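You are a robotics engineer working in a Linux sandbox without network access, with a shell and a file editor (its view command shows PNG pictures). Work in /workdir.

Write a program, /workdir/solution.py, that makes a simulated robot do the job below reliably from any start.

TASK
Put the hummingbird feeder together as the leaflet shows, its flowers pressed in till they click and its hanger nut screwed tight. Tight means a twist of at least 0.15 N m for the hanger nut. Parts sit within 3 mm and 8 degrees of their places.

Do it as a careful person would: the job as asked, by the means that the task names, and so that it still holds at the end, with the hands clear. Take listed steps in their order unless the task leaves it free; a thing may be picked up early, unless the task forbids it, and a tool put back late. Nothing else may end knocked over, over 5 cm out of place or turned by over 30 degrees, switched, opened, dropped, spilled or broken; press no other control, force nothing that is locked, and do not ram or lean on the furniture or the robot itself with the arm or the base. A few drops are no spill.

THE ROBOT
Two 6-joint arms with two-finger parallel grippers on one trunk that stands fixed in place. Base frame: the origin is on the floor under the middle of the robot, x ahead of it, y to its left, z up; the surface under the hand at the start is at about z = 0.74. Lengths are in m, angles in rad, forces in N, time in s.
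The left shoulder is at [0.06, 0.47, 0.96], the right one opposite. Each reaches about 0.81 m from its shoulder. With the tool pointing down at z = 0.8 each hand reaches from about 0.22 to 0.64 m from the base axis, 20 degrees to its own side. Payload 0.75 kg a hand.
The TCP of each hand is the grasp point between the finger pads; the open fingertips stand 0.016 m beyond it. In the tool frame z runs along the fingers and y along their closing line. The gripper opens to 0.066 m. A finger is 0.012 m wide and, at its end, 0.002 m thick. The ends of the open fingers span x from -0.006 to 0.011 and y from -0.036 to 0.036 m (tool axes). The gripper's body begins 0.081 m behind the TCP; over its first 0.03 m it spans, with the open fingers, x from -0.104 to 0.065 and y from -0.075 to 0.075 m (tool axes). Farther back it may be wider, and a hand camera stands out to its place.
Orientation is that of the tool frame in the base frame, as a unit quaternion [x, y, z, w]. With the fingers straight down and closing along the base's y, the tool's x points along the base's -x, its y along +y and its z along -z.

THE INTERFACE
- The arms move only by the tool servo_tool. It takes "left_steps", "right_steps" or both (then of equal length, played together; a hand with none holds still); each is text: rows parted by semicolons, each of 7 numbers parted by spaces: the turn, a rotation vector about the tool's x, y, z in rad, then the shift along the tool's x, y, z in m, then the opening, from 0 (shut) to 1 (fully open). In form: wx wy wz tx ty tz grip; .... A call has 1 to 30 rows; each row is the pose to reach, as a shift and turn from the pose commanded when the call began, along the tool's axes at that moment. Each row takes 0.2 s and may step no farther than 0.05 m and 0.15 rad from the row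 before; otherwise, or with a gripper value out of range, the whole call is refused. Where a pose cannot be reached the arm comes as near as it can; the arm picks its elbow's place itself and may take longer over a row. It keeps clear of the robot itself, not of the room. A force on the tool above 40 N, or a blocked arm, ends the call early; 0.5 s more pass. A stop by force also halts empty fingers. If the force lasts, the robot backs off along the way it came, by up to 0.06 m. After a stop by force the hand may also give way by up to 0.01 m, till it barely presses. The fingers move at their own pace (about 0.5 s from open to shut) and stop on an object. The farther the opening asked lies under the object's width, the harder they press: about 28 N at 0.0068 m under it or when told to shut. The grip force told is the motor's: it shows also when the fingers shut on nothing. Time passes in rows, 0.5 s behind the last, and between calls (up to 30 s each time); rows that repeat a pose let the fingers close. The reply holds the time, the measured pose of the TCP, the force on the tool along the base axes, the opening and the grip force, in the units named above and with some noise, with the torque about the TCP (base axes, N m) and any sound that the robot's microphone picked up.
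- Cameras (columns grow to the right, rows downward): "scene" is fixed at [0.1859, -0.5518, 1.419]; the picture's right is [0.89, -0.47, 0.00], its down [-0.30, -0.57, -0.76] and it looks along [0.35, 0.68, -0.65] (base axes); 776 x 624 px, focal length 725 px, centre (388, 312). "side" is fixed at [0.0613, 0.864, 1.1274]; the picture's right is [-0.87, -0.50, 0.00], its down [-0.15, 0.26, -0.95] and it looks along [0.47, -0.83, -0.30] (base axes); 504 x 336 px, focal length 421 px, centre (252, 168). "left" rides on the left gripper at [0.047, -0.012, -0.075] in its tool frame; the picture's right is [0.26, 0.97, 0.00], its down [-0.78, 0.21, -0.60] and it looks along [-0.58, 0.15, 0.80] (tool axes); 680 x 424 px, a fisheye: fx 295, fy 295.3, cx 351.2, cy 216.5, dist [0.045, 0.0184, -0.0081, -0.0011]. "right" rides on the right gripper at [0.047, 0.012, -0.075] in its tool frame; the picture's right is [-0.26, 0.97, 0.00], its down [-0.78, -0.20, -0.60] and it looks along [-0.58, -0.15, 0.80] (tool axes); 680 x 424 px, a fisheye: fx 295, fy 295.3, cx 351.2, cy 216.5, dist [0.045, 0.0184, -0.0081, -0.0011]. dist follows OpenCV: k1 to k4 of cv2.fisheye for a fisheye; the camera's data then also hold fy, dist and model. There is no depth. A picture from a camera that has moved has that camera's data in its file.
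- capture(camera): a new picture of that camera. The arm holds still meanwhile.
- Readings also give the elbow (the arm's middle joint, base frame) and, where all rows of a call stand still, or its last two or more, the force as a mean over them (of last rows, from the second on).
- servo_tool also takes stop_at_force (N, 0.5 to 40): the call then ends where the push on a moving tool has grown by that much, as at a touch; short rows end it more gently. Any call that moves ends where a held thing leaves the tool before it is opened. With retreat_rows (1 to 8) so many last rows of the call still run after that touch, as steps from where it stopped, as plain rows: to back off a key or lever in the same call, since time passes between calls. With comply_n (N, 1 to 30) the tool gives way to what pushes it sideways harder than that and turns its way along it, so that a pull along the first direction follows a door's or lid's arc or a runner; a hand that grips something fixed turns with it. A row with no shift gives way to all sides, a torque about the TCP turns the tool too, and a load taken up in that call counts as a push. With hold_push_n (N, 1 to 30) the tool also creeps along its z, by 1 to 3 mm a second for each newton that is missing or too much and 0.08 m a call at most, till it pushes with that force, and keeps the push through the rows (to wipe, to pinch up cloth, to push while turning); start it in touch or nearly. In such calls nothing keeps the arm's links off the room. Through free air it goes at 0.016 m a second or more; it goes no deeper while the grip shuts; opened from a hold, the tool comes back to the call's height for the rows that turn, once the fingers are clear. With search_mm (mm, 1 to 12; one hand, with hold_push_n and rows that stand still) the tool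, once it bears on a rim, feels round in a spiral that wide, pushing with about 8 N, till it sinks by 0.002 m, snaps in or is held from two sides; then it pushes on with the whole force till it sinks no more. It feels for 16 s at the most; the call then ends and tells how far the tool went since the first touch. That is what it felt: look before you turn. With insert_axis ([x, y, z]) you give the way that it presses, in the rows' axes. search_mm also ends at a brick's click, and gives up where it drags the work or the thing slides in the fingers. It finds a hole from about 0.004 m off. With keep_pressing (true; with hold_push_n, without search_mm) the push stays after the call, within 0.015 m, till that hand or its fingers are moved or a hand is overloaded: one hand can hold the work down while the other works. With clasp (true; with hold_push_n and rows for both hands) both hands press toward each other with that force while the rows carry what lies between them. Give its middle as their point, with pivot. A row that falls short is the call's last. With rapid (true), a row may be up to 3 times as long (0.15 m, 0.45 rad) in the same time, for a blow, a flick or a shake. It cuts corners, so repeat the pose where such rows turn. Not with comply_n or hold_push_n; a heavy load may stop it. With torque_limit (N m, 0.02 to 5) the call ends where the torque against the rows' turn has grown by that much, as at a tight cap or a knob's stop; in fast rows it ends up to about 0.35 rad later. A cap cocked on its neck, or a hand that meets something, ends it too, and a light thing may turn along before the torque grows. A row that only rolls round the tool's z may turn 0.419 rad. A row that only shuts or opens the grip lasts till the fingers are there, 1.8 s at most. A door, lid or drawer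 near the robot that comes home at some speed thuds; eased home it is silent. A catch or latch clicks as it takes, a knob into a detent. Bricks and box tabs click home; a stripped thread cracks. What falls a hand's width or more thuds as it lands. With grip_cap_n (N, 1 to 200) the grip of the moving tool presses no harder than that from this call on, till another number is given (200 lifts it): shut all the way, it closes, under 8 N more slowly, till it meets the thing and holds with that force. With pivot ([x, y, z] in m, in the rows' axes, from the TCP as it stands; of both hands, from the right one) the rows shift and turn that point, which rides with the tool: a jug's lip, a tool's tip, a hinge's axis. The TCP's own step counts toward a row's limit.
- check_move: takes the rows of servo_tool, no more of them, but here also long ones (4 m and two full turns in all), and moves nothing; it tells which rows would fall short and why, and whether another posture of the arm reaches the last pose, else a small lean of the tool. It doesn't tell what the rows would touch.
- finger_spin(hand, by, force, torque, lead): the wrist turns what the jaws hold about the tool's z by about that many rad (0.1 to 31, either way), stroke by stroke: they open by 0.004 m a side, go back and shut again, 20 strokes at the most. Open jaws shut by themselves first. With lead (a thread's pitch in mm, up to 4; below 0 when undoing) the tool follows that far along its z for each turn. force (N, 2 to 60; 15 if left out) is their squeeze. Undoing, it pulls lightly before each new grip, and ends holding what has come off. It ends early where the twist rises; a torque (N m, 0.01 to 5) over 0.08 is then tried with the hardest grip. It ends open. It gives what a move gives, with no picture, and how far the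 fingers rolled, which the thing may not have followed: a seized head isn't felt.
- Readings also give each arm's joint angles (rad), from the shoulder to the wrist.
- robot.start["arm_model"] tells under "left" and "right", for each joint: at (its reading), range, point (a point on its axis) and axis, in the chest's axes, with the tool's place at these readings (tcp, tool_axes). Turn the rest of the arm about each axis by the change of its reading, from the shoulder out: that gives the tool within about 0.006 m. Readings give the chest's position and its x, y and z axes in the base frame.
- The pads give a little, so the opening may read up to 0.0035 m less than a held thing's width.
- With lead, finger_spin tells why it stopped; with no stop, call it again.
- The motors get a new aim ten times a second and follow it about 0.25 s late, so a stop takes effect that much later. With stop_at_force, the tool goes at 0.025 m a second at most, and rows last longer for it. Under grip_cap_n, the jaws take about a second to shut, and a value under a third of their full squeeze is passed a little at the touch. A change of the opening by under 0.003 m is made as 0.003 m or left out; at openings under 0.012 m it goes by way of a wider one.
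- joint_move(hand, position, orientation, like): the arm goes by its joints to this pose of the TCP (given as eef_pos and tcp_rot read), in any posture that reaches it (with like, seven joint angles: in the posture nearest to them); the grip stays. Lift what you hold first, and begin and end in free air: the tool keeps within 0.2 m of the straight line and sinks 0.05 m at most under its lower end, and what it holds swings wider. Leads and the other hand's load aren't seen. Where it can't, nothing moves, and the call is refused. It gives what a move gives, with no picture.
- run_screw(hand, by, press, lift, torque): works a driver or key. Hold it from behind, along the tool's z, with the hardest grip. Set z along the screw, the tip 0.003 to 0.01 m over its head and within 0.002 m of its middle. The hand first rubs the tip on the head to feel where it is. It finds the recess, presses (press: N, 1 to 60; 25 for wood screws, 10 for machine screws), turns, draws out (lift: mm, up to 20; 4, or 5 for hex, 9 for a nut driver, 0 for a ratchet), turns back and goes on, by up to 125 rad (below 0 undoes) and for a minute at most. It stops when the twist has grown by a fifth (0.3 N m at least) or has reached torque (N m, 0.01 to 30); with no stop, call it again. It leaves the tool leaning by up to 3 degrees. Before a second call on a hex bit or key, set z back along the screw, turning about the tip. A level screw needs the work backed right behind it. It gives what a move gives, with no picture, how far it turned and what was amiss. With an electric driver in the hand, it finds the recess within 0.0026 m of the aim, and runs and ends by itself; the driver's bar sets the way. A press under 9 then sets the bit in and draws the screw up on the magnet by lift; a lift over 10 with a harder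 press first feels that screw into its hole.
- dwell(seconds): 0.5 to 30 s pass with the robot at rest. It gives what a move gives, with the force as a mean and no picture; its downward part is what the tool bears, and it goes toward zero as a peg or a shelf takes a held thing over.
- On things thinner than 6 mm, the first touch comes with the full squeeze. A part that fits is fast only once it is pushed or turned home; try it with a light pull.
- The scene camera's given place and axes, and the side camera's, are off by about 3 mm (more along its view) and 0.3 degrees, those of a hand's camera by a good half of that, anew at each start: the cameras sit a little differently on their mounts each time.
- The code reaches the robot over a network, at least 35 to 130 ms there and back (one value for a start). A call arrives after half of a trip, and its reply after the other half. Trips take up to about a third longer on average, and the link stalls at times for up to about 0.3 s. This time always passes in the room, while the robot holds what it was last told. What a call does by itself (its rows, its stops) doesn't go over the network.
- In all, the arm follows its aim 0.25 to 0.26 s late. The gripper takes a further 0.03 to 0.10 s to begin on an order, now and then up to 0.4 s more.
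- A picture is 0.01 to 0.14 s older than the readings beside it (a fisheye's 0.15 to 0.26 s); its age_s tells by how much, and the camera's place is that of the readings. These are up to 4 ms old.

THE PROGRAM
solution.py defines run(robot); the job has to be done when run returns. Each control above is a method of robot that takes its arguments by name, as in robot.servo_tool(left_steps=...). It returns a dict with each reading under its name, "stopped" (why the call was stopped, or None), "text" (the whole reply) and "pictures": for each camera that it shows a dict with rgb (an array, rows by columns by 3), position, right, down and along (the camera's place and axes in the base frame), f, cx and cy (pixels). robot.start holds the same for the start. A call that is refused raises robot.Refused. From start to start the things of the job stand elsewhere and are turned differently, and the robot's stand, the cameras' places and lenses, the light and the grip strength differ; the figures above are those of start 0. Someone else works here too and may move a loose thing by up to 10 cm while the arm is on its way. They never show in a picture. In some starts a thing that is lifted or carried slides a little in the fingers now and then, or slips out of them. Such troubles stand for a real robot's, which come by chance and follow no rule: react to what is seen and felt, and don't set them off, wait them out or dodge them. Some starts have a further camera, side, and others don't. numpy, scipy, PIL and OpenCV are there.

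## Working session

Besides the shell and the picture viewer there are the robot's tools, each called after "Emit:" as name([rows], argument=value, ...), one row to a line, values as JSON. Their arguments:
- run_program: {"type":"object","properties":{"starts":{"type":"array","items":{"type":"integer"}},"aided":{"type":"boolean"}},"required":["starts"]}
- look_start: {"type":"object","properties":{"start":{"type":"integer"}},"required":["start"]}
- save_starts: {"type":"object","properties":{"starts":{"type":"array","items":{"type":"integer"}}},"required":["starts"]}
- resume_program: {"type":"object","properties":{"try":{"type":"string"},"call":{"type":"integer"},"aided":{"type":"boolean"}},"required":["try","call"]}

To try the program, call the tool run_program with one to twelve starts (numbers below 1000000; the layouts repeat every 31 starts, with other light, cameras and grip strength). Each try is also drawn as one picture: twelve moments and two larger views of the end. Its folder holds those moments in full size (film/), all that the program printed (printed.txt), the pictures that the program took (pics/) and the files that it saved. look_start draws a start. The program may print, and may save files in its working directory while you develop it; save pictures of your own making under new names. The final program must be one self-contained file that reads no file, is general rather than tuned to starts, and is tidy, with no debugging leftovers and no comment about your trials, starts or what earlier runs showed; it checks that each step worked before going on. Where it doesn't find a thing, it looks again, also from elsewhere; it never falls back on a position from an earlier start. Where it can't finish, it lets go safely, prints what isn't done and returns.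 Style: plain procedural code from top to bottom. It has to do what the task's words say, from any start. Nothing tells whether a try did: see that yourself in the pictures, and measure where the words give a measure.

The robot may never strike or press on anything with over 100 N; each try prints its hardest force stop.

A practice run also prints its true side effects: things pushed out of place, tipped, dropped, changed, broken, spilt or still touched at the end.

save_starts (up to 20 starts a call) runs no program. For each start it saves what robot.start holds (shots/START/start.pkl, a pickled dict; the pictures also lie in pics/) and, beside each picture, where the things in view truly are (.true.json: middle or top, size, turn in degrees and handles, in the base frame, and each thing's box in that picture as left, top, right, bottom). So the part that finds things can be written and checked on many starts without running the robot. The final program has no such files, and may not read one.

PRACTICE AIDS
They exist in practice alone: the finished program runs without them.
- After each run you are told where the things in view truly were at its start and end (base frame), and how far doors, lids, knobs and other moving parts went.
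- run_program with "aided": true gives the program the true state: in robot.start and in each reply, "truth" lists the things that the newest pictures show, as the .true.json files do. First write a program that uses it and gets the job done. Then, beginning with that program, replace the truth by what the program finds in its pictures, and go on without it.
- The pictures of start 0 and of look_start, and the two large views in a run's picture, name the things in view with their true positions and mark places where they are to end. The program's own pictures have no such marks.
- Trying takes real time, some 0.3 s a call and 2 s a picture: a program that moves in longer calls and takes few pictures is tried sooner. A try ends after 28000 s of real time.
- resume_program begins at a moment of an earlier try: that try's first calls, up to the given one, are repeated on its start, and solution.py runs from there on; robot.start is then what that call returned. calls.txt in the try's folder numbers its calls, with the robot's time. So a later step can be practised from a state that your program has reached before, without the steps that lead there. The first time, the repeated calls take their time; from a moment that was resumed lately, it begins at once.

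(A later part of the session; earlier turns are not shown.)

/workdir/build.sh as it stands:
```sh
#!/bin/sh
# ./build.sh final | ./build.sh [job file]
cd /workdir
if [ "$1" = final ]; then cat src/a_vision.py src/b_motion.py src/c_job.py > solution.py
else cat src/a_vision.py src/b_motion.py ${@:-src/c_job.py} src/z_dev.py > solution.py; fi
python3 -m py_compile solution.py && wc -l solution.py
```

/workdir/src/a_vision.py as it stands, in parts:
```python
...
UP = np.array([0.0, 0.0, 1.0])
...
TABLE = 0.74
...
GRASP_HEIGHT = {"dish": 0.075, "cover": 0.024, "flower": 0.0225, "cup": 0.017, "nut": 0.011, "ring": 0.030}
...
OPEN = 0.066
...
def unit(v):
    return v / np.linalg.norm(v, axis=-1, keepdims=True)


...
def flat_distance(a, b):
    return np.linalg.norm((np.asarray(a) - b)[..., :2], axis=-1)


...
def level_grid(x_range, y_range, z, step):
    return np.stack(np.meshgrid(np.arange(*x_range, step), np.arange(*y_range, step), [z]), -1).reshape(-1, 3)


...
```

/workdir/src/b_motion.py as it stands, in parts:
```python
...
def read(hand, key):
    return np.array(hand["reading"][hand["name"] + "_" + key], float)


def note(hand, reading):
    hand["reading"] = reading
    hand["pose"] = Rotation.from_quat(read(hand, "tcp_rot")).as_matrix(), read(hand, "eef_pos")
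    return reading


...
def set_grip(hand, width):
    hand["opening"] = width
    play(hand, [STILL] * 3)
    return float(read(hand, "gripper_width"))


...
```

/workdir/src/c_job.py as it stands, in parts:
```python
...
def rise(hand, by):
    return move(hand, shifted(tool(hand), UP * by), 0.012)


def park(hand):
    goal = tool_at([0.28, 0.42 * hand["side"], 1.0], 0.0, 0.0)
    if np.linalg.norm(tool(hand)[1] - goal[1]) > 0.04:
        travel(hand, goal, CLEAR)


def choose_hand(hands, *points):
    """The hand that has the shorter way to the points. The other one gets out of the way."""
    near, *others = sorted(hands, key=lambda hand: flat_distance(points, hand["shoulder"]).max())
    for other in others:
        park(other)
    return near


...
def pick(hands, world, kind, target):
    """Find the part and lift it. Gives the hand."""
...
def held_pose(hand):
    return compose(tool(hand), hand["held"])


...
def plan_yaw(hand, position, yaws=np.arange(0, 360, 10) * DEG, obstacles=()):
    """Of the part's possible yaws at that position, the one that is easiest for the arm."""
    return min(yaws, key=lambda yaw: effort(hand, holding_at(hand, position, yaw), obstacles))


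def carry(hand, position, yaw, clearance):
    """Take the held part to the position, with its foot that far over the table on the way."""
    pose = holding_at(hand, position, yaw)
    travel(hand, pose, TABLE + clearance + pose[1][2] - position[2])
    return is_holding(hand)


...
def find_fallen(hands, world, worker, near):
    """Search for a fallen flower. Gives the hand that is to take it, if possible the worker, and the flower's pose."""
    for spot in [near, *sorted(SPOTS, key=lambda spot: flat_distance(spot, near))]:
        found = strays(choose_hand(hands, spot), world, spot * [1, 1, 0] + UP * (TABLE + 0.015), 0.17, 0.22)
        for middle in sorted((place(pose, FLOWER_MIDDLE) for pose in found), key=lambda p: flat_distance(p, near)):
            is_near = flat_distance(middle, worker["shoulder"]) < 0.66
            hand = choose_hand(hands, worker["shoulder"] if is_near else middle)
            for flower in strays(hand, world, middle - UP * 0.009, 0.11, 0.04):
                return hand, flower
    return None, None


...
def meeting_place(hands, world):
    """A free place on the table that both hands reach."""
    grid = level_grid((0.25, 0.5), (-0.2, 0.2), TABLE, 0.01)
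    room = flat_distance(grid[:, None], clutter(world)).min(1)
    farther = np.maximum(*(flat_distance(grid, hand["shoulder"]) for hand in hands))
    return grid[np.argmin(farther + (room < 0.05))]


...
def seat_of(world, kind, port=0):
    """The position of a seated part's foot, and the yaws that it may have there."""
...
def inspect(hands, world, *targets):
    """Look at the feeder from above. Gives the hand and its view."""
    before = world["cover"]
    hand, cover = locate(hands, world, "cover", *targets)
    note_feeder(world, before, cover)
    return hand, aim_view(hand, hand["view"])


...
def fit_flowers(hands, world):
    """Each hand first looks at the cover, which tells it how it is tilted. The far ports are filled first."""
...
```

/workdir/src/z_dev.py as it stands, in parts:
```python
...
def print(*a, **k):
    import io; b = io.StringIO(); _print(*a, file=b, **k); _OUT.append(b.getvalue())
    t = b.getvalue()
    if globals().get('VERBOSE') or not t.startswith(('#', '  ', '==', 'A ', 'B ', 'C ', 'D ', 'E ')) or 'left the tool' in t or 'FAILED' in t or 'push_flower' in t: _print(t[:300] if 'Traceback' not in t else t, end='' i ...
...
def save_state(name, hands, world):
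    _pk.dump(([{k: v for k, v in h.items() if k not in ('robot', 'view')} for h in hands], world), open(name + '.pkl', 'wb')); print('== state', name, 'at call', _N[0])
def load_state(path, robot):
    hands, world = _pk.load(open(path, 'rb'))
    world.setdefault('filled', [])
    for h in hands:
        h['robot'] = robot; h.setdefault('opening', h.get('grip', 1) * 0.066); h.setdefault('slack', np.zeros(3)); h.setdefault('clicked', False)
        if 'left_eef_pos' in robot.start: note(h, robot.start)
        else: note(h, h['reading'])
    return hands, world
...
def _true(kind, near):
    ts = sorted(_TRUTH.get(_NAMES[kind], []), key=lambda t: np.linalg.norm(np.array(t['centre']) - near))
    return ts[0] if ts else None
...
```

```bash
cd /workdir && grep -v "refit" runs/046_start14/dev.txt | cut -c1-190 | sed -n '/^F#78/,/^F all/p' | head -130
```

```text
F#78 found left [ 242.7 -142.1  749.1] tilt 76 stem -80 true [ 242. -144.  732.] tilt77
   [86 servo_tool] left hand out of reach, approached as far as the arm can: row 1 (row 1: the arm would meet the robot's body; short by 0.004 m and 0.017 rad)
   [87 servo_tool] left hand out of reach, approached as far as the arm can: row 1 (row 1: the arm would meet the robot's body; short by 0.004 m and 0.017 rad)
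   [88 servo_tool] left hand out of reach, approached as far as the arm can: row 1 (row 1: the arm would meet the robot's body; short by 0.005 m and 0.017 rad)
   [89 servo_tool] left hand out of reach, approached as far as the arm can: row 1 (row 1: the arm would meet the robot's body; short by 0.008 m and 0.017 rad)
   [90 servo_tool] left hand out of reach, approached as far as the arm can: row 1 (row 1: the arm would meet the robot's body; short by 0.004 m and 0.017 rad)
   [91 servo_tool] left hand out of reach, approached as far as the arm can: row 1 (row 1: the arm would meet the robot's body; short by 0.004 m and 0.017 rad)
   [92 servo_tool] left hand out of reach, approached as far as the arm can: row 1 (row 1: the arm would meet the robot's body; short by 0.004 m and 0.017 rad)
   [93 servo_tool] left hand out of reach, approached as far as the arm can: row 1 (row 1: the arm would meet the robot's body; short by 0.004 m and 0.017 rad)
   [94 servo_tool] left hand out of reach, approached as far as the arm can: row 1 (row 1: the arm would meet the robot's body; short by 0.004 m and 0.017 rad)
   [95 servo_tool] left hand out of reach, approached as far as the arm can: row 1 (row 1: the arm would meet the robot's body; short by 0.004 m and 0.017 rad)
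   [96 servo_tool] left hand out of reach, approached as far as the arm can: row 1 (row 1: the arm would meet the robot's body; short by 0.004 m and 0.017 rad)
   [97 servo_tool] left hand out of reach, approached as far as the arm can: row 1 (row 1: the arm would meet the robot's body; short by 0.004 m and 0.017 rad)
   [98 servo_tool] left hand out of reach, approached as far as the arm can: row 1 (row 1: the arm would meet the robot's body; short by 0.004 m and 0.017 rad)
   [99 servo_tool] left hand out of reach, approached as far as the arm can: row 1 (row 1: the arm would meet the robot's body; short by 0.004 m and 0.017 rad)
   [100 servo_tool] left hand out of reach, approached as far as the arm can: row 1 (row 1: the arm would meet the robot's body; short by 0.003 m and 0.017 rad)
   [102 servo_tool] left hand out of reach, approached as far as the arm can: row 1 (row 1: the arm would meet the robot's body; short by 0.004 m and 0.017 rad)
   [103 servo_tool] left hand out of reach, approached as far as the arm can: row 1 (row 1: the arm would meet the robot's body; short by 0.004 m and 0.017 rad)
   [104 servo_tool] left hand out of reach, approached as far as the arm can: row 1 (row 1: the arm would meet the robot's body; short by 0.004 m and 0.017 rad)
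   [105 servo_tool] left hand out of reach, approached as far as the arm can: row 1 (row 1: the arm would meet the robot's body; short by 0.004 m and 0.017 rad)
   [106 servo_tool] left hand out of reach, approached as far as the arm can: row 1 (row 1: the arm would meet the robot's body; short by 0.003 m and 0.017 rad)
   [107 servo_tool] left hand out of reach, approached as far as the arm can: row 1 (row 1: the arm would meet the robot's body; short by 0.004 m and 0.017 rad)
   [108 servo_tool] left hand out of reach, approached as far as the arm can: row 1 (row 1: the arm would meet the robot's body; short by 0.003 m and 0.017 rad)
   [109 servo_tool] left hand out of reach, approached as far as the arm can: row 1 (row 1: the arm would meet the robot's body; short by 0.004 m and 0.017 rad)
   [110 servo_tool] left hand out of reach, approached as far as the arm can: row 1 (row 1: the arm would meet the robot's body; short by 0.003 m and 0.017 rad)
   [111 servo_tool] left hand out of reach, approached as far as the arm can: row 1 (row 1: the arm would meet the robot's body; short by 0.008 m and 0.017 rad)
   [112 servo_tool] left hand out of reach, approached as far as the arm can: row 1 (row 1: the arm would meet the robot's body; short by 0.004 m and 0.017 rad)
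   [113 servo_tool] left hand out of reach, approached as far as the arm can: row 1 (row 1: the arm would meet the robot's body; short by 0.004 m and 0.017 rad)
   [114 servo_tool] left hand out of reach, approached as far as the arm can: row 1 (row 1: the arm would meet the robot's body; short by 0.004 m and 0.017 rad)
   [115 servo_tool] left hand out of reach, approached as far as the arm can: row 1 (row 1: the arm would meet the robot's body; short by 0.003 m and 0.017 rad)
   [116 servo_tool] left hand out of reach, approached as far as the arm can: row 1 (row 1: the arm would meet the robot's body; short by 0.004 m and 0.017 rad)
   [117 servo_tool] left hand out of reach, approached as far as the arm can: row 1 (row 1: the arm would meet the robot's body; short by 0.004 m and 0.017 rad)
   [118 servo_tool] left hand out of reach, approached as far as the arm can: row 1 (row 1: the arm would meet the robot's body; short by 0.004 m and 0.017 rad)
   [119 servo_tool] left hand out of reach, approached as far as the arm can: row 1 (row 1: the arm would meet the robot's body; short by 0.003 m and 0.017 rad)
#119  reach free flower tilt 20 [ 7.4  0.8 12.3] sc 0.76
F#120 grasp True w22.9 yaw -83 tilt 20 F[1.7 1.4 9.3] true [ 241. -145.  734.] tilt76
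F#132 laid yaw -94 tilt 20 true [456. 431. 733.] tilt76
F#136 found left [455.5 432.1 750.6] tilt 74 stem -92 true [456. 431. 733.] tilt76
#145  reach free flower tilt 50 [ 3.1 -0.2  9.7] sc 0.76
F#146 grasp True w23.3 yaw -92 tilt 50 F[-4.9 -2.3  3.2] true [457. 431. 735.] tilt76
   [149 servo_tool] left hand out of reach, approached as far as the arm can: row 18 (row 18: the arm is stretched; short by 0.007 m and 0.035 rad)
#152  hover est [ 0.1  2.7 29.6] tilt 0.3 true [-0.2  1.6 30. ] tilt 1 ERR flower [ 0.3  1.1 -0.4]
#166  lowered flower True end [ 0.7  0.5 -0.3]
   [167 servo_tool] heard: snap
#175 locate flower right [ 438.8 -138.1  745.7] sc 0.34 0.89 true [ 437. -136.  749.] tilt0 lift 3.3 tilt [ 0.6 -1. ]
#184  reach flower tilt 8 [3.3 0.9 9.1] sc 0.76
F DROP at [352.9 -37.7 851. ]
#198 locate cover left [321.7   9.  767. ] sc 0.85 true [322.   7. 767.] tilt0 lift 3.1 tilt [1.5 0.4]
   seated? flower 2 False 0.28
#201 locate cover right [327.9   5.3 767. ] sc 0.86 true [322.   7. 767.] tilt0 lift 3.1 tilt [ 0.6 -1. ]
   seated? flower 2 False 0.20
#203 locate nut right [ 555.5 -239.6  740.1] sc 0.86 true [ 554. -236.  740.] tilt0 lift 3.1 tilt [ 0.6 -1. ]
#206 locate holder right [ 443.6 -185.8  741.7] sc 0.83 true [ 441. -182.  740.] tilt0 lift 3.1 tilt [ 0.6 -1. ]
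F#239 found none
#242 locate flower right [ 443.  -185.2  746.6] sc 0.04 0.90 true [ 441. -182.  749.] tilt0 lift 3.3 tilt [ 0.4 -1. ]
#251  reach flower tilt 8 [ 2.8 -0.4  8.2] sc 0.83
#259  hover est [ 1.3 -0.5 30.8] tilt 0.5 true [-0.2 -1.7 31. ] tilt 3 ERR flower [ 1.5  1.1 -0.2]
#272  lowered flower True end [ 1.8  1.3 -0.1]
   [273 servo_tool] heard: snap
#280 locate flower right [ 444.9 -233.9  745.1] sc 0.15 0.90 true [ 445. -231.  749.] tilt0 lift 1.6 tilt [ 1.  -0.9]
#289  reach flower tilt 5 [4.3 1.2 7. ] sc 0.73
   [296 servo_tool] heard: thud
F DROP at [ 421.5 -168.7  846. ]
#303 locate cover left [319.9   6.9 767. ] sc 0.82 true [321.   5. 767.] tilt0 lift 2.9 tilt [1.4 0.4]
   seated? flower 0 False 0.20
#306 locate cover right [325.9   3.2 767. ] sc 0.85 true [321.   5. 767.] tilt0 lift 3.3 tilt [ 0.8 -1. ]
   seated? flower 0 False 0.25
#308 locate nut right [ 555.9 -239.   740. ] sc 0.84 true [ 554. -236.  740.] tilt0 lift 3.3 tilt [ 0.8 -1. ]
#311 locate holder right [ 440.5 -187.9  742.2] sc 0.75 true [ 438. -185.  740.] tilt0 lift 3.3 tilt [ 0.8 -1. ]
F#320 found right [338.4 -81.3 743.1] tilt 69 stem 114 true [334. -81. 730.] tilt76
#331  reach free flower tilt 45 [3.  1.4 7.3] sc 0.47
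F#332 grasp True w22.1 yaw 103 tilt 45 F[-2.6 -2.5  4.9] true [337. -81. 732.] tilt76
F#346 laid yaw 74 tilt 45 true [ 468. -440.  732.] tilt76
F#350 found right [ 468.  -441.   752.1] tilt 76 stem 88 true [ 468. -440.  732.] tilt76
#365  reach free flower tilt 50 [ 4.  -0.1  9.2] sc 0.73
F#366 grasp True w22.6 yaw 88 tilt 50 F[0.5 0.2 3.1] true [ 469. -440.  732.] tilt76
#372  hover est [ 6.8  0.4 33.5] tilt 0.7 true [ 7.1  1.  34. ] tilt 7 ERR flower [-0.3 -0.6 -0.5]
#379  lowered flower True end [-0.8  1.5 -0.7]
   [381 servo_tool] heard: snap
#388 locate flower right [ 455.  -278.4  746.4] sc 0.09 0.86 true [ 449. -279.  749.] tilt0 lift 3.7 tilt [ 1.4 -3.4]
#396  reach flower tilt 5 [3.2 0.5 9. ] sc 0.75
   [403 servo_tool] heard: thud
F DROP at [ 371.3 -160.4  846.9]
#410 locate cover left [311.3  10.6 767. ] sc 0.78 true [312.  10. 767.] tilt0 lift 3.3 tilt [1.3 0.4]
   seated? flower 3 False 0.16
#413 locate cover right [317.6   8.  767. ] sc 0.79 true [312.  10. 767.] tilt0 lift 2.9 tilt [ 0.5 -0.9]
   seated? flower 3 False 0.16
#415 locate nut right [ 555.2 -239.4  739.8] sc 0.83 true [ 554. -236.  740.] tilt0 lift 2.9 tilt [ 0.5 -0.9]
#418 locate holder right [ 440.9 -188.6  741.6] sc 0.82 true [ 438. -185.  740.] tilt0 lift 2.9 tilt [ 0.5 -0.9]
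F#425 found right [ 390.7 -227.5  751.9] tilt 76 stem -77 true [ 390. -226.  734.] tilt76
#438  reach free flower tilt 0 [3.1 0.1 9.4] sc 0.56
F#439 grasp True w23.1 yaw 98 tilt -0 F[ 0.5 -0.6  1.6] true [ 391. -227.  734.] tilt77
F#452 laid yaw -96 tilt 0 true [ 462. -431.  729.] tilt77
F#456 found right [ 463.6 -432.2  749.4] tilt 74 stem 98 true [ 462. -431.  729.] tilt77
#467  reach free flower tilt 50 [2.1 0.5 8.4] sc 0.67
F#468 grasp True w22.9 yaw 98 tilt 50 F[-4.4  2.2  3.6] true [ 463. -431.  731.] tilt75
   [471 servo_tool] right hand out of reach, approached as far as the arm can: row 23 (row 23: the arm is stretched; short by 0.005 m and 0.017 rad)
#474  hover est [-2.9  2.5 30.6] tilt 0.2 true [-4.7  2.1 29. ] tilt 6 ERR flower [1.8 0.4 1.6]
#485  lowered flower False end [ 0.3 -0.7  6.4]
#490  hover est [ 1.2 -2.  34.5] tilt 0.4 true [-0.7 -0.9 33. ] tilt 12 ERR flower [ 1.8 -1.1  1.5]
#502  lowered flower False end [-0.2  0.3  6. ]
#507  hover est [-1.9  0.2 31.9] tilt 0.9 true [-2.6  1.9 31. ] tilt 12 ERR flower [ 0.7 -1.7  0.9]
#513  lowered flower False end [ 0.9 -0.4  5.2]
#518  hover est [ 3.7 -2.6 33.9] tilt 0.2 true [-0.5 -1.6 32. ] tilt 12 ERR flower [ 4.3 -1.   1.9]
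#523  lowered flower False end [0.8 0.2 6.3]
#528  hover est [ 3.7 -2.2 38.6] tilt 0.2 true [ 1.6  1.4 37. ] tilt 12 ERR flower [ 2.1 -3.6  1.6]
#533  lowered flower False end [0.8 0.3 6.3]
#538  hover est [ 1.   0.7 34.6] tilt 0.3 true [-1.  -0.4 33. ] tilt 12 ERR flower [2.  1.2 1.6]
#549  lowered flower False end [-0.5 -0.7  6.3]
#554  hover est [-1.4 -4.6 35.3] tilt 0.3 true [-1.1 -3.6 34. ] tilt 12 ERR flower [-0.3 -1.   1.3]
#562  lowered flower True end [ 0.1 -1.  -0.3]
   [564 servo_tool] right hand out of reach, approached as far as the arm can: row 4 (row 4: the arm would meet the robot's body; short by 0.0 m and 0.0 rad)
#572 locate cover left [309.7  10.4 767. ] sc 0.70 true [310.   8. 767.] tilt0 lift 3.0 tilt [1.6 0.7]
   seated? flower 3 True 0.92
#574 locate cover left [310.5   9.5 767. ] sc 0.72 true [310.   8. 767.] tilt0 lift 2.8 tilt [1.5 0.5]
   [582 servo_tool] heard: snap
#585 push_flower True
#591 locate flower right [ 421.4 -166.2  747.1] sc 0.88 true [ 423. -167.  758.] tilt0 lift -2.3 tilt [3.4 0.6]
#600  reach flower tilt 8 [3.4 0.5 7.7] sc 0.75
F DROP at [331.1 -75.9 847.8]
#614 locate cover left [308.6   9.3 767. ] sc 0.72 true [310.   9. 767.] tilt0 lift 2.9 tilt [1.1 0.4]
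   seated? flower 4 False 0.19 0.23
#617 locate cover right [315.4   7.  767. ] sc 0.75 true [310.   9. 767.] tilt0 lift 3.8 tilt [ 0.7 -1.3]
   seated? flower 4 False 0.15
#619 locate nut right [ 556.8 -238.8  739.9] sc 0.86 true [ 554. -236.  740.] tilt0 lift 3.8 tilt [ 0.7 -1.3]
#622 locate holder right [ 441.7 -187.3  743. ] sc 0.83 true [ 438. -185.  740.] tilt0 lift 3.8 tilt [ 0.7 -1.3]
F#629 found right [ 339.7 -153.1  752.6] tilt 78 stem 83 true [ 337. -152.  731.] tilt76
#637  reach free flower tilt 0 [2.5 1.1 9.4] sc 0.78
F#638 grasp True w22.4 yaw 78 tilt -0 F[-3.8 -2.7  2.1] true [ 339. -151.  734.] tilt77
F#652 laid yaw 84 tilt -0 true [ 457. -428.  734.] tilt76
```

```bash
cd /workdir && python3 - <<'E'
p='src/c_job.py'; s=open(p).read()
s=s.replace('''            is_near = flat_distance(middle, worker["shoulder"]) < 0.66
            hand = choose_hand(hands, worker["shoulder"] if is_near else middle)
''','''            is_handy = (flat_distance([worker["shoulder"], meeting_place(hands, world)], middle) < [0.62, 0.05]).any()
            hand = choose_hand(hands, worker["shoulder"] if is_handy else middle)
''')
s=s.replace("level_grid((0.25, 0.5), (-0.2, 0.2), TABLE, 0.01)","level_grid((0.27, 0.5), (-0.2, 0.2), TABLE, 0.005)")
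open(p,'w').write(s)
E
cat > exp/e_slip2.py <<'E'


def run(robot):
    hands, world = load_state(STATE, robot)
    rng = np.random.default_rng(SEED)
    inspect(hands, world)
    for kind in ("cup", "nut"):
        for share in SHARES:
            seat = seat_of(world, kind)[0]
            try:
                hand = pick(hands, world, kind, seat + UP * GRASP_HEIGHT[kind])
            except Unfinished as e:
                print('F', e); break
            p0 = held_pose(hand)[1]
            yaw = plan_yaw(hand, seat)
            at = p0 + (seat - p0) * share; at[2] = TABLE + 0.13
            way = unit((seat - p0) * [1, 1, 0])
            carry(hand, at - way * 0.05, yaw, 0.13)
            step = hand["pose"][0].T @ way * 0.025
            w = read(hand, "gripper_width")
            text = "; ".join("0 0 0 %.4f %.4f %.4f %.3f" % (*(step * k), 0 if k < 3 else min(1, (w + 0.008) / OPEN)) for k in range(1, 6))
            note(hand, robot.servo_tool(**{hand["name"] + "_steps": text}))
            set_grip(hand, OPEN); rise(hand, 0.05); park(hand)
            robot.capture(camera='scene')
            t = _true(kind, at)
            print('F DROP', kind, 'at', at * 1e3, 'r %.3f' % flat_distance(at, seat), t and (t['centre'], t['tilt'], t['foot_top_z'], 'r %.3f' % flat_distance(t['centre'], seat)))
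            if not t or t['tilt'] > 20: break
    save_state('dropped', hands, world)
E
grep "state fit_flowers" runs/040*/dev.txt runs/035_start1[0-7]/dev.txt; cat > exp/state.py <<'E'
STATE = '/workdir/runs/040_start20/fit_flowers.pkl'
SEED = 2
SHARES = [0.1, 0.1, 0.2, 0.3, 0.5, 0.7]
E
./build.sh src/c_job.py exp/state.py exp/e_slip2.py
```

```text
runs/040_start18/dev.txt:== state fit_flowers at call 309
runs/040_start20/dev.txt:== state fit_flowers at call 254
runs/035_start10/dev.txt:== state fit_flowers at call 267
runs/035_start11/dev.txt:== state fit_flowers at call 372
runs/035_start12/dev.txt:== state fit_flowers at call 291
runs/035_start13/dev.txt:== state fit_flowers at call 283
runs/035_start14/dev.txt:== state fit_flowers at call 295
runs/035_start15/dev.txt:== state fit_flowers at call 273
runs/035_start16/dev.txt:== state fit_flowers at call 289
runs/035_start17/dev.txt:== state fit_flowers at call 297
1609 solution.py
```

Emit:
resume_program(try="040_start20", call=254, aided=true)

```text
start 20: the program ran to its end; ended at 560 s after 146 calls; force stops 0; side effects: none; picture: runs/047_start20/film.png
truly, at the start (base frame, m): feeder dish middle [0.459, 0.119, 0.789], turned -72.0 degrees; feeder cover middle [0.475, 0.349, 0.755], turned -92.0 degrees; ant moat cup middle [0.531, -0.158, 0.754], turned -85.0 degrees; flower port middle [0.43, -0.035, 0.761], turned -86.0 degrees; flower port middle [0.434, -0.081, 0.761], turned -86.0 degrees; flower port middle [0.437, -0.128, 0.761], turned -86.0 degrees; flower port middle [0.441, -0.175, 0.761], turned -86.0 degrees; flower port middle [0.445, -0.222, 0.761], turned -86.0 degrees; hanger nut middle [0.623, -0.192, 0.766], turned -73.0 degrees; flower holder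 middle [0.437, -0.128, 0.749], turned -86.0 degrees
truly, at the end (base frame, m): feeder dish middle [0.318, 0.098, 0.789], turned -81.0 degrees; feeder cover middle [0.318, 0.097, 0.782], turned -126.0 degrees; ant moat cup middle [0.533, -0.059, 0.763], turned 178.0 degrees; flower port middle [0.335, 0.148, 0.784], turned -55.0 degrees; flower port middle [0.372, 0.097, 0.784], turned -123.0 degrees; flower port middle [0.275, 0.129, 0.784], turned -128.0 degrees; flower port middle [0.335, 0.046, 0.784], turned -56.0 degrees; flower port middle [0.274, 0.066, 0.784], turned -54.0 degrees; hanger nut middle [0.523, -0.157, 0.75], turned 102.0 degrees; flower holder middle [0.436, -0.127, 0.749], turned -86.0 degrees
F DROP cup at [ 507.9 -130.   870. ] r 0.295 ([0.514, -0.136, 0.754], 0, [0.74, 0.768], 'r 0.303')
F DROP cup at [ 494.3 -109.7  870. ] r 0.271 ([0.504, -0.12, 0.754], 0, [0.74, 0.768], 'r 0.285')
F DROP cup at [465.5 -74.9 870. ] r 0.226 ([0.533, -0.059, 0.763], 87, [0.733, 0.794], 'r 0.267')
F DROP nut at [ 592.6 -161.4  870. ] r 0.377 ([0.589, -0.16, 0.766], 0, [0.74, 0.793], 'r 0.373')
F DROP nut at [ 560.7 -134.   870. ] r 0.335 ([0.561, -0.136, 0.766], 0, [0.74, 0.793], 'r 0.337')
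#120  reach nut tilt 20 FAILED sc 0.00
F DROP nut at [ 465.4 -129.1  870. ] r 0.268 ([0.523, -0.157, 0.75], 103, [0.726, 0.773], 'r 0.325')
END rel -177 dish -81
```

```bash
cd /workdir && ./build.sh && cp -r src src_048
```

```text
1578 solution.py
```

Emit:
run_program(starts=[118,119,120,121,122,123])

```text
start 118: the program ran to its end; ended at 874 s after 590 calls; force stops 0; side effects: none; picture: runs/048_start118/film.png
truly, at the start (base frame, m): feeder dish middle [0.467, 0.128, 0.789], turned -99.0 degrees; feeder cover middle [0.589, 0.364, 0.755], turned -75.0 degrees; ant moat cup middle [0.578, -0.14, 0.754], turned -126.0 degrees; flower port middle [0.401, -0.045, 0.761], turned -115.0 degrees; flower port middle [0.381, -0.087, 0.761], turned -115.0 degrees; flower port middle [0.361, -0.13, 0.761], turned -115.0 degrees; flower port middle [0.34, -0.172, 0.761], turned -115.0 degrees; flower port middle [0.32, -0.215, 0.761], turned -115.0 degrees; hanger nut middle [0.545, -0.239, 0.766], turned -64.0 degrees; flower holder middle [0.361, -0.13, 0.749], turned -115.0 degrees
truly, at the end (base frame, m): feeder dish middle [0.315, 0.1, 0.789], turned -133.0 degrees; feeder cover middle [0.314, 0.1, 0.782], turned -140.0 degrees; ant moat cup middle [0.315, 0.1, 0.811], turned -120.0 degrees; flower port middle [0.342, 0.146, 0.784], turned -71.0 degrees; flower port middle [0.367, 0.088, 0.784], turned -67.0 degrees; flower port middle [0.279, 0.141, 0.784], turned -64.0 degrees; flower port middle [0.318, 0.047, 0.784], turned -64.0 degrees; flower port middle [0.264, 0.08, 0.784], turned -69.0 degrees; hanger nut middle [0.315, 0.1, 0.852], turned -20.0 degrees; flower holder middle [0.358, -0.129, 0.749], turned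 -115.0 degrees
The feeder is put together.

start 119: the program ran to its end; ended at 870 s after 600 calls; force stops 0; side effects: none; picture: runs/048_start119/film.png
truly, at the start (base frame, m): feeder dish middle [0.479, 0.125, 0.789], turned -73.0 degrees; feeder cover middle [0.439, 0.379, 0.755], turned -101.0 degrees; ant moat cup middle [0.572, -0.141, 0.754], turned -104.0 degrees; flower port middle [0.445, -0.058, 0.761], turned -76.0 degrees; flower port middle [0.456, -0.103, 0.761], turned -76.0 degrees; flower port middle [0.468, -0.149, 0.761], turned -76.0 degrees; flower port middle [0.48, -0.194, 0.761], turned -76.0 degrees; flower port middle [0.492, -0.24, 0.761], turned -76.0 degrees; hanger nut middle [0.665, -0.194, 0.766], turned -102.0 degrees; flower holder middle [0.468, -0.149, 0.749], turned -76.0 degrees
truly, at the end (base frame, m): feeder dish middle [0.307, 0.029, 0.789], turned -98.0 degrees; feeder cover middle [0.306, 0.03, 0.782], turned -150.0 degrees; ant moat cup middle [0.306, 0.03, 0.811], turned -93.0 degrees; flower port middle [0.342, 0.07, 0.784], turned -76.0 degrees; flower port middle [0.279, 0.076, 0.784], turned -81.0 degrees; flower port middle [0.356, 0.008, 0.784], turned -78.0 degrees; flower port middle [0.253, 0.018, 0.784], turned -18.0 degrees; flower port middle [0.301, -0.024, 0.784], turned -79.0 degrees; hanger nut middle [0.307, 0.029, 0.852], turned -154.0 degrees; flower holder middle [0.464, -0.156, 0.749], turned -76.0 degrees
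#290 push_flower True
The feeder is put together.

start 120: the program ran to its end; ended at 889 s after 611 calls; force stops 0; side effects: none; picture: runs/048_start120/film.png
truly, at the start (base frame, m): feeder dish middle [0.519, 0.103, 0.789], turned -61.0 degrees; feeder cover middle [0.501, 0.379, 0.755], turned -124.0 degrees; ant moat cup middle [0.606, -0.079, 0.754], turned -96.0 degrees; flower port middle [0.419, -0.079, 0.761], turned -123.0 degrees; flower port middle [0.394, -0.119, 0.761], turned -123.0 degrees; flower port middle [0.368, -0.158, 0.761], turned -123.0 degrees; flower port middle [0.343, -0.198, 0.761], turned -123.0 degrees; flower port middle [0.317, -0.237, 0.761], turned -123.0 degrees; hanger nut middle [0.49, -0.186, 0.766], turned -77.0 degrees; flower holder middle [0.368, -0.158, 0.749], turned -123.0 degrees
truly, at the end (base frame, m): feeder dish middle [0.314, 0.021, 0.789], turned -76.0 degrees; feeder cover middle [0.314, 0.021, 0.782], turned -173.0 degrees; ant moat cup middle [0.314, 0.021, 0.811], turned -110.0 degrees; flower port middle [0.363, 0.043, 0.784], turned -100.0 degrees; flower port middle [0.307, 0.074, 0.784], turned -101.0 degrees; flower port middle [0.35, -0.019, 0.784], turned -100.0 degrees; flower port middle [0.261, 0.031, 0.784], turned -103.0 degrees; flower port middle [0.287, -0.026, 0.784], turned -101.0 degrees; hanger nut middle [0.314, 0.021, 0.852], turned -138.0 degrees; flower holder middle [0.364, -0.162, 0.749], turned -123.0 degrees
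The feeder is put together.

start 121: the program ran to its end; ended at 673 s after 514 calls; force stops 2, the hardest at 45 N; side effects: none; picture: runs/048_start121/film.png
truly, at the start (base frame, m): feeder dish middle [0.53, 0.129, 0.789], turned -106.0 degrees; feeder cover middle [0.469, 0.378, 0.755], turned -105.0 degrees; ant moat cup middle [0.585, -0.079, 0.754], turned -111.0 degrees; flower port middle [0.45, -0.027, 0.761], turned -110.0 degrees; flower port middle [0.433, -0.071, 0.761], turned -110.0 degrees; flower port middle [0.417, -0.116, 0.761], turned -110.0 degrees; flower port middle [0.401, -0.16, 0.761], turned -110.0 degrees; flower port middle [0.384, -0.204, 0.761], turned -110.0 degrees; hanger nut middle [0.625, -0.163, 0.766], turned -95.0 degrees; flower holder middle [0.417, -0.116, 0.749], turned -110.0 degrees
truly, at the end (base frame, m): feeder dish middle [0.307, -0.02, 0.789], turned -128.0 degrees; feeder cover middle [0.307, -0.021, 0.782], turned -165.0 degrees; ant moat cup middle [0.307, -0.02, 0.811], turned -137.0 degrees; flower port middle [0.353, 0.009, 0.784], turned -94.0 degrees; flower port middle [0.293, 0.031, 0.784], turned -92.0 degrees; flower port middle [0.35, -0.055, 0.784], turned -91.0 degrees; flower port middle [0.254, -0.018, 0.784], turned -92.0 degrees; flower port middle [0.288, -0.071, 0.784], turned -94.0 degrees; hanger nut middle [0.307, -0.02, 0.858], turned -162.0 degrees; flower holder middle [0.414, -0.121, 0.749], turned -110.0 degrees
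#401  reach nut tilt 28 FAILED sc 0.46
Stopped: the cover was not found standing on the table. Not done: tightening it.

start 122: the program ran to its end; ended at 568 s after 462 calls; force stops 5, the hardest at 46 N; side effects: none; picture: runs/048_start122/film.png
truly, at the start (base frame, m): feeder dish middle [0.454, 0.103, 0.789], turned -89.0 degrees; feeder cover middle [0.458, 0.369, 0.755], turned -78.0 degrees; ant moat cup middle [0.613, -0.059, 0.754], turned -111.0 degrees; flower port middle [0.483, -0.086, 0.761], turned -90.0 degrees; flower port middle [0.483, -0.133, 0.761], turned -90.0 degrees; flower port middle [0.483, -0.18, 0.761], turned -90.0 degrees; flower port middle [0.483, -0.227, 0.761], turned -90.0 degrees; flower port middle [0.483, -0.274, 0.761], turned -90.0 degrees; hanger nut middle [0.602, -0.212, 0.766], turned -118.0 degrees; flower holder middle [0.483, -0.18, 0.749], turned -90.0 degrees
truly, at the end (base frame, m): feeder dish middle [0.322, -0.001, 0.789], turned -101.0 degrees; feeder cover middle [0.321, -0.001, 0.782], turned -122.0 degrees; ant moat cup middle [0.321, -0.001, 0.811], turned -132.0 degrees; flower port middle [0.334, 0.051, 0.784], turned -49.0 degrees; flower port middle [0.375, 0.003, 0.784], turned -49.0 degrees; flower port middle [0.275, 0.027, 0.784], turned -52.0 degrees; flower port middle [0.342, -0.051, 0.784], turned -49.0 degrees; flower port middle [0.28, -0.036, 0.784], turned -52.0 degrees; hanger nut middle [0.602, -0.212, 0.766], turned -118.0 degrees; flower holder middle [0.478, -0.183, 0.749], turned -90.0 degrees
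#312  reach nut tilt 18 FAILED sc 0.58
#355  reach nut tilt 18 FAILED sc 0.57
#399  reach nut tilt 18 FAILED sc 0.54
#436  reach nut tilt 18 FAILED sc 0.49
#459  reach nut tilt 18 FAILED sc 0.72
Stopped: the nut could not be picked up. Not done: setting the nut on the rod, tightening it.

start 123: the program ran to its end; ended at 783 s after 560 calls; force stops 0; side effects: none; picture: runs/048_start123/film.png
truly, at the start (base frame, m): feeder dish middle [0.49, 0.052, 0.789], turned -83.0 degrees; feeder cover middle [0.429, 0.359, 0.755], turned -112.0 degrees; ant moat cup middle [0.575, -0.097, 0.754], turned -99.0 degrees; flower port middle [0.407, -0.111, 0.761], turned -82.0 degrees; flower port middle [0.414, -0.158, 0.761], turned -82.0 degrees; flower port middle [0.42, -0.204, 0.761], turned -82.0 degrees; flower port middle [0.427, -0.251, 0.761], turned -82.0 degrees; flower port middle [0.434, -0.297, 0.761], turned -82.0 degrees; hanger nut middle [0.638, -0.177, 0.766], turned -103.0 degrees; flower holder middle [0.42, -0.204, 0.749], turned -82.0 degrees
truly, at the end (base frame, m): feeder dish middle [0.323, 0.032, 0.789], turned -84.0 degrees; feeder cover middle [0.323, 0.032, 0.782], turned -148.0 degrees; ant moat cup middle [0.323, 0.032, 0.811], turned -97.0 degrees; flower port middle [0.357, 0.073, 0.784], turned -5.0 degrees; flower port middle [0.294, 0.077, 0.784], turned -7.0 degrees; flower port middle [0.373, 0.012, 0.784], turned -73.0 degrees; flower port middle [0.271, 0.018, 0.784], turned -75.0 degrees; flower port middle [0.319, -0.022, 0.784], turned -77.0 degrees; hanger nut middle [0.323, 0.032, 0.852], turned -134.0 degrees; flower holder middle [0.416, -0.206, 0.749], turned -82.0 degrees
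The feeder is put together.
```

```bash
cd /workdir; sed -n '/state fit_on_rodcup/,$p' runs/048_start121/dev.txt | cut -c1-260; echo; sed -n '/state fit_on_rodcup/,$p' runs/048_start122/dev.txt | cut -c1-260
```

```text
== state fit_on_rodcup at call 366
#369 locate nut right [ 630.4 -149.6  737.7] sc 0.80 true none lift -0.6 tilt [3.1 0.4]
   [401 servo_tool] stops so far: 1, the hardest at 45 N | stopped in row 2 (right hand): the force on the tool passed its limit at 45 N (the readings are from after the stop); the commanded pose is now the measured one
#401  reach nut tilt 28 FAILED sc 0.46
#405 locate nut right [ 630.8 -150.6  738.2] sc 0.88 true none lift -0.6 tilt [3.1 0.4]
#446  reach nut tilt 28 [ 5.2 -0.1 10.7] sc 0.46
#449  refit nut w26.2 True d[-1.6 -0.7 -2.5] rot[-0.6 -3.9 -3.1] sc 0.62 / cover 
#452  refit nut w3.4 False d[-1.6 -0.7 -2.5] rot[-0.6 -3.9 -3.1] sc 0.21 / cover 0.69
#454  refit nut w3.6 False d[-1.6 -0.7 -2.5] rot[-0.6 -3.9 -3.1] sc 0.17 / cover 0.68
#454  hover est [10.6  0.4 41.6] tilt 1.0
   [461 servo_tool] stops so far: 2, the hardest at 45 N | stopped in row 2 (right hand): the force on the tool passed its limit at 40 N (the readings are from after the stop); the commanded pose is now the measured one
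#462  lowered nut False end [ 7.  -0.2 23.1]
#467  refit nut w3.2 False d[-1.6 -0.7 -2.5] rot[-0.6 -3.9 -3.1] sc 0.28 / cover 0.64
#467  hover est [ 6.9 -3.5 22.8] tilt 1.2
#476  lowered nut False end [ 1.4 -0.3 10.3]
#481  refit nut w3.2 False d[-1.6 -0.7 -2.5] rot[-0.6 -3.9 -3.1] sc 0.29 / cover 0.65
#481  hover est [ 5.7 -4.3 22.9] tilt 1.1
#488  lowered nut True end [ 2.2 -0.1  2.1]
== state fit_on_rodnut at call 492
   [512 servo_tool] right hand out of reach, approached as far as the arm can: row 16 (row 16: the arm is stretched; short by 0.019 m and 0.035 rad)
Stopped: the cover was not found standing on the table. Not done: tightening it.

== state fit_on_rodcup at call 291
#295 locate nut right [ 609.3 -202.4  742.6] sc 0.84 true none lift 2.7 tilt [-1.4 -0.7]
   [312 servo_tool] stops so far: 1, the hardest at 40 N | stopped in row 2 (right hand): the force on the tool passed its limit at 40 N (the readings are from after the stop); the commanded pose is now the measured one
#312  reach nut tilt 18 FAILED sc 0.58
#317 locate nut right [ 609.5 -202.8  741.7] sc 0.79 true none lift 2.7 tilt [-1.4 -0.7]
   [355 servo_tool] stops so far: 2, the hardest at 40 N | stopped in row 2 (right hand): the force on the tool passed its limit at 40 N (the readings are from after the stop); the commanded pose is now the measured one
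#355  reach nut tilt 18 FAILED sc 0.57
#360 locate nut right [ 609.4 -202.7  742. ] sc 0.81 true none lift 2.7 tilt [-1.4 -0.7]
   [399 servo_tool] stops so far: 3, the hardest at 46 N | stopped in row 2 (right hand): the force on the tool passed its limit at 46 N (the readings are from after the stop); the commanded pose is now the measured one
#399  reach nut tilt 18 FAILED sc 0.54
#404 locate nut right [ 610.  -202.7  742.1] sc 0.88 true none lift 2.7 tilt [-1.4 -0.7]
   [436 servo_tool] stops so far: 4, the hardest at 46 N | stopped in row 2 (right hand): the force on the tool passed its limit at 40 N (the readings are from after the stop); the commanded pose is now the measured one
#436  reach nut tilt 18 FAILED sc 0.49
#441 locate nut right [ 609.5 -202.8  741.9] sc 0.86 true none lift 2.7 tilt [-1.4 -0.7]
   [459 servo_tool] stops so far: 5, the hardest at 46 N | stopped in row 2 (right hand): the force on the tool passed its limit at 40 N (the readings are from after the stop); the commanded pose is now the measured one
#459  reach nut tilt 18 FAILED sc 0.72
Stopped: the nut could not be picked up. Not done: setting the nut on the rod, tightening it.
```

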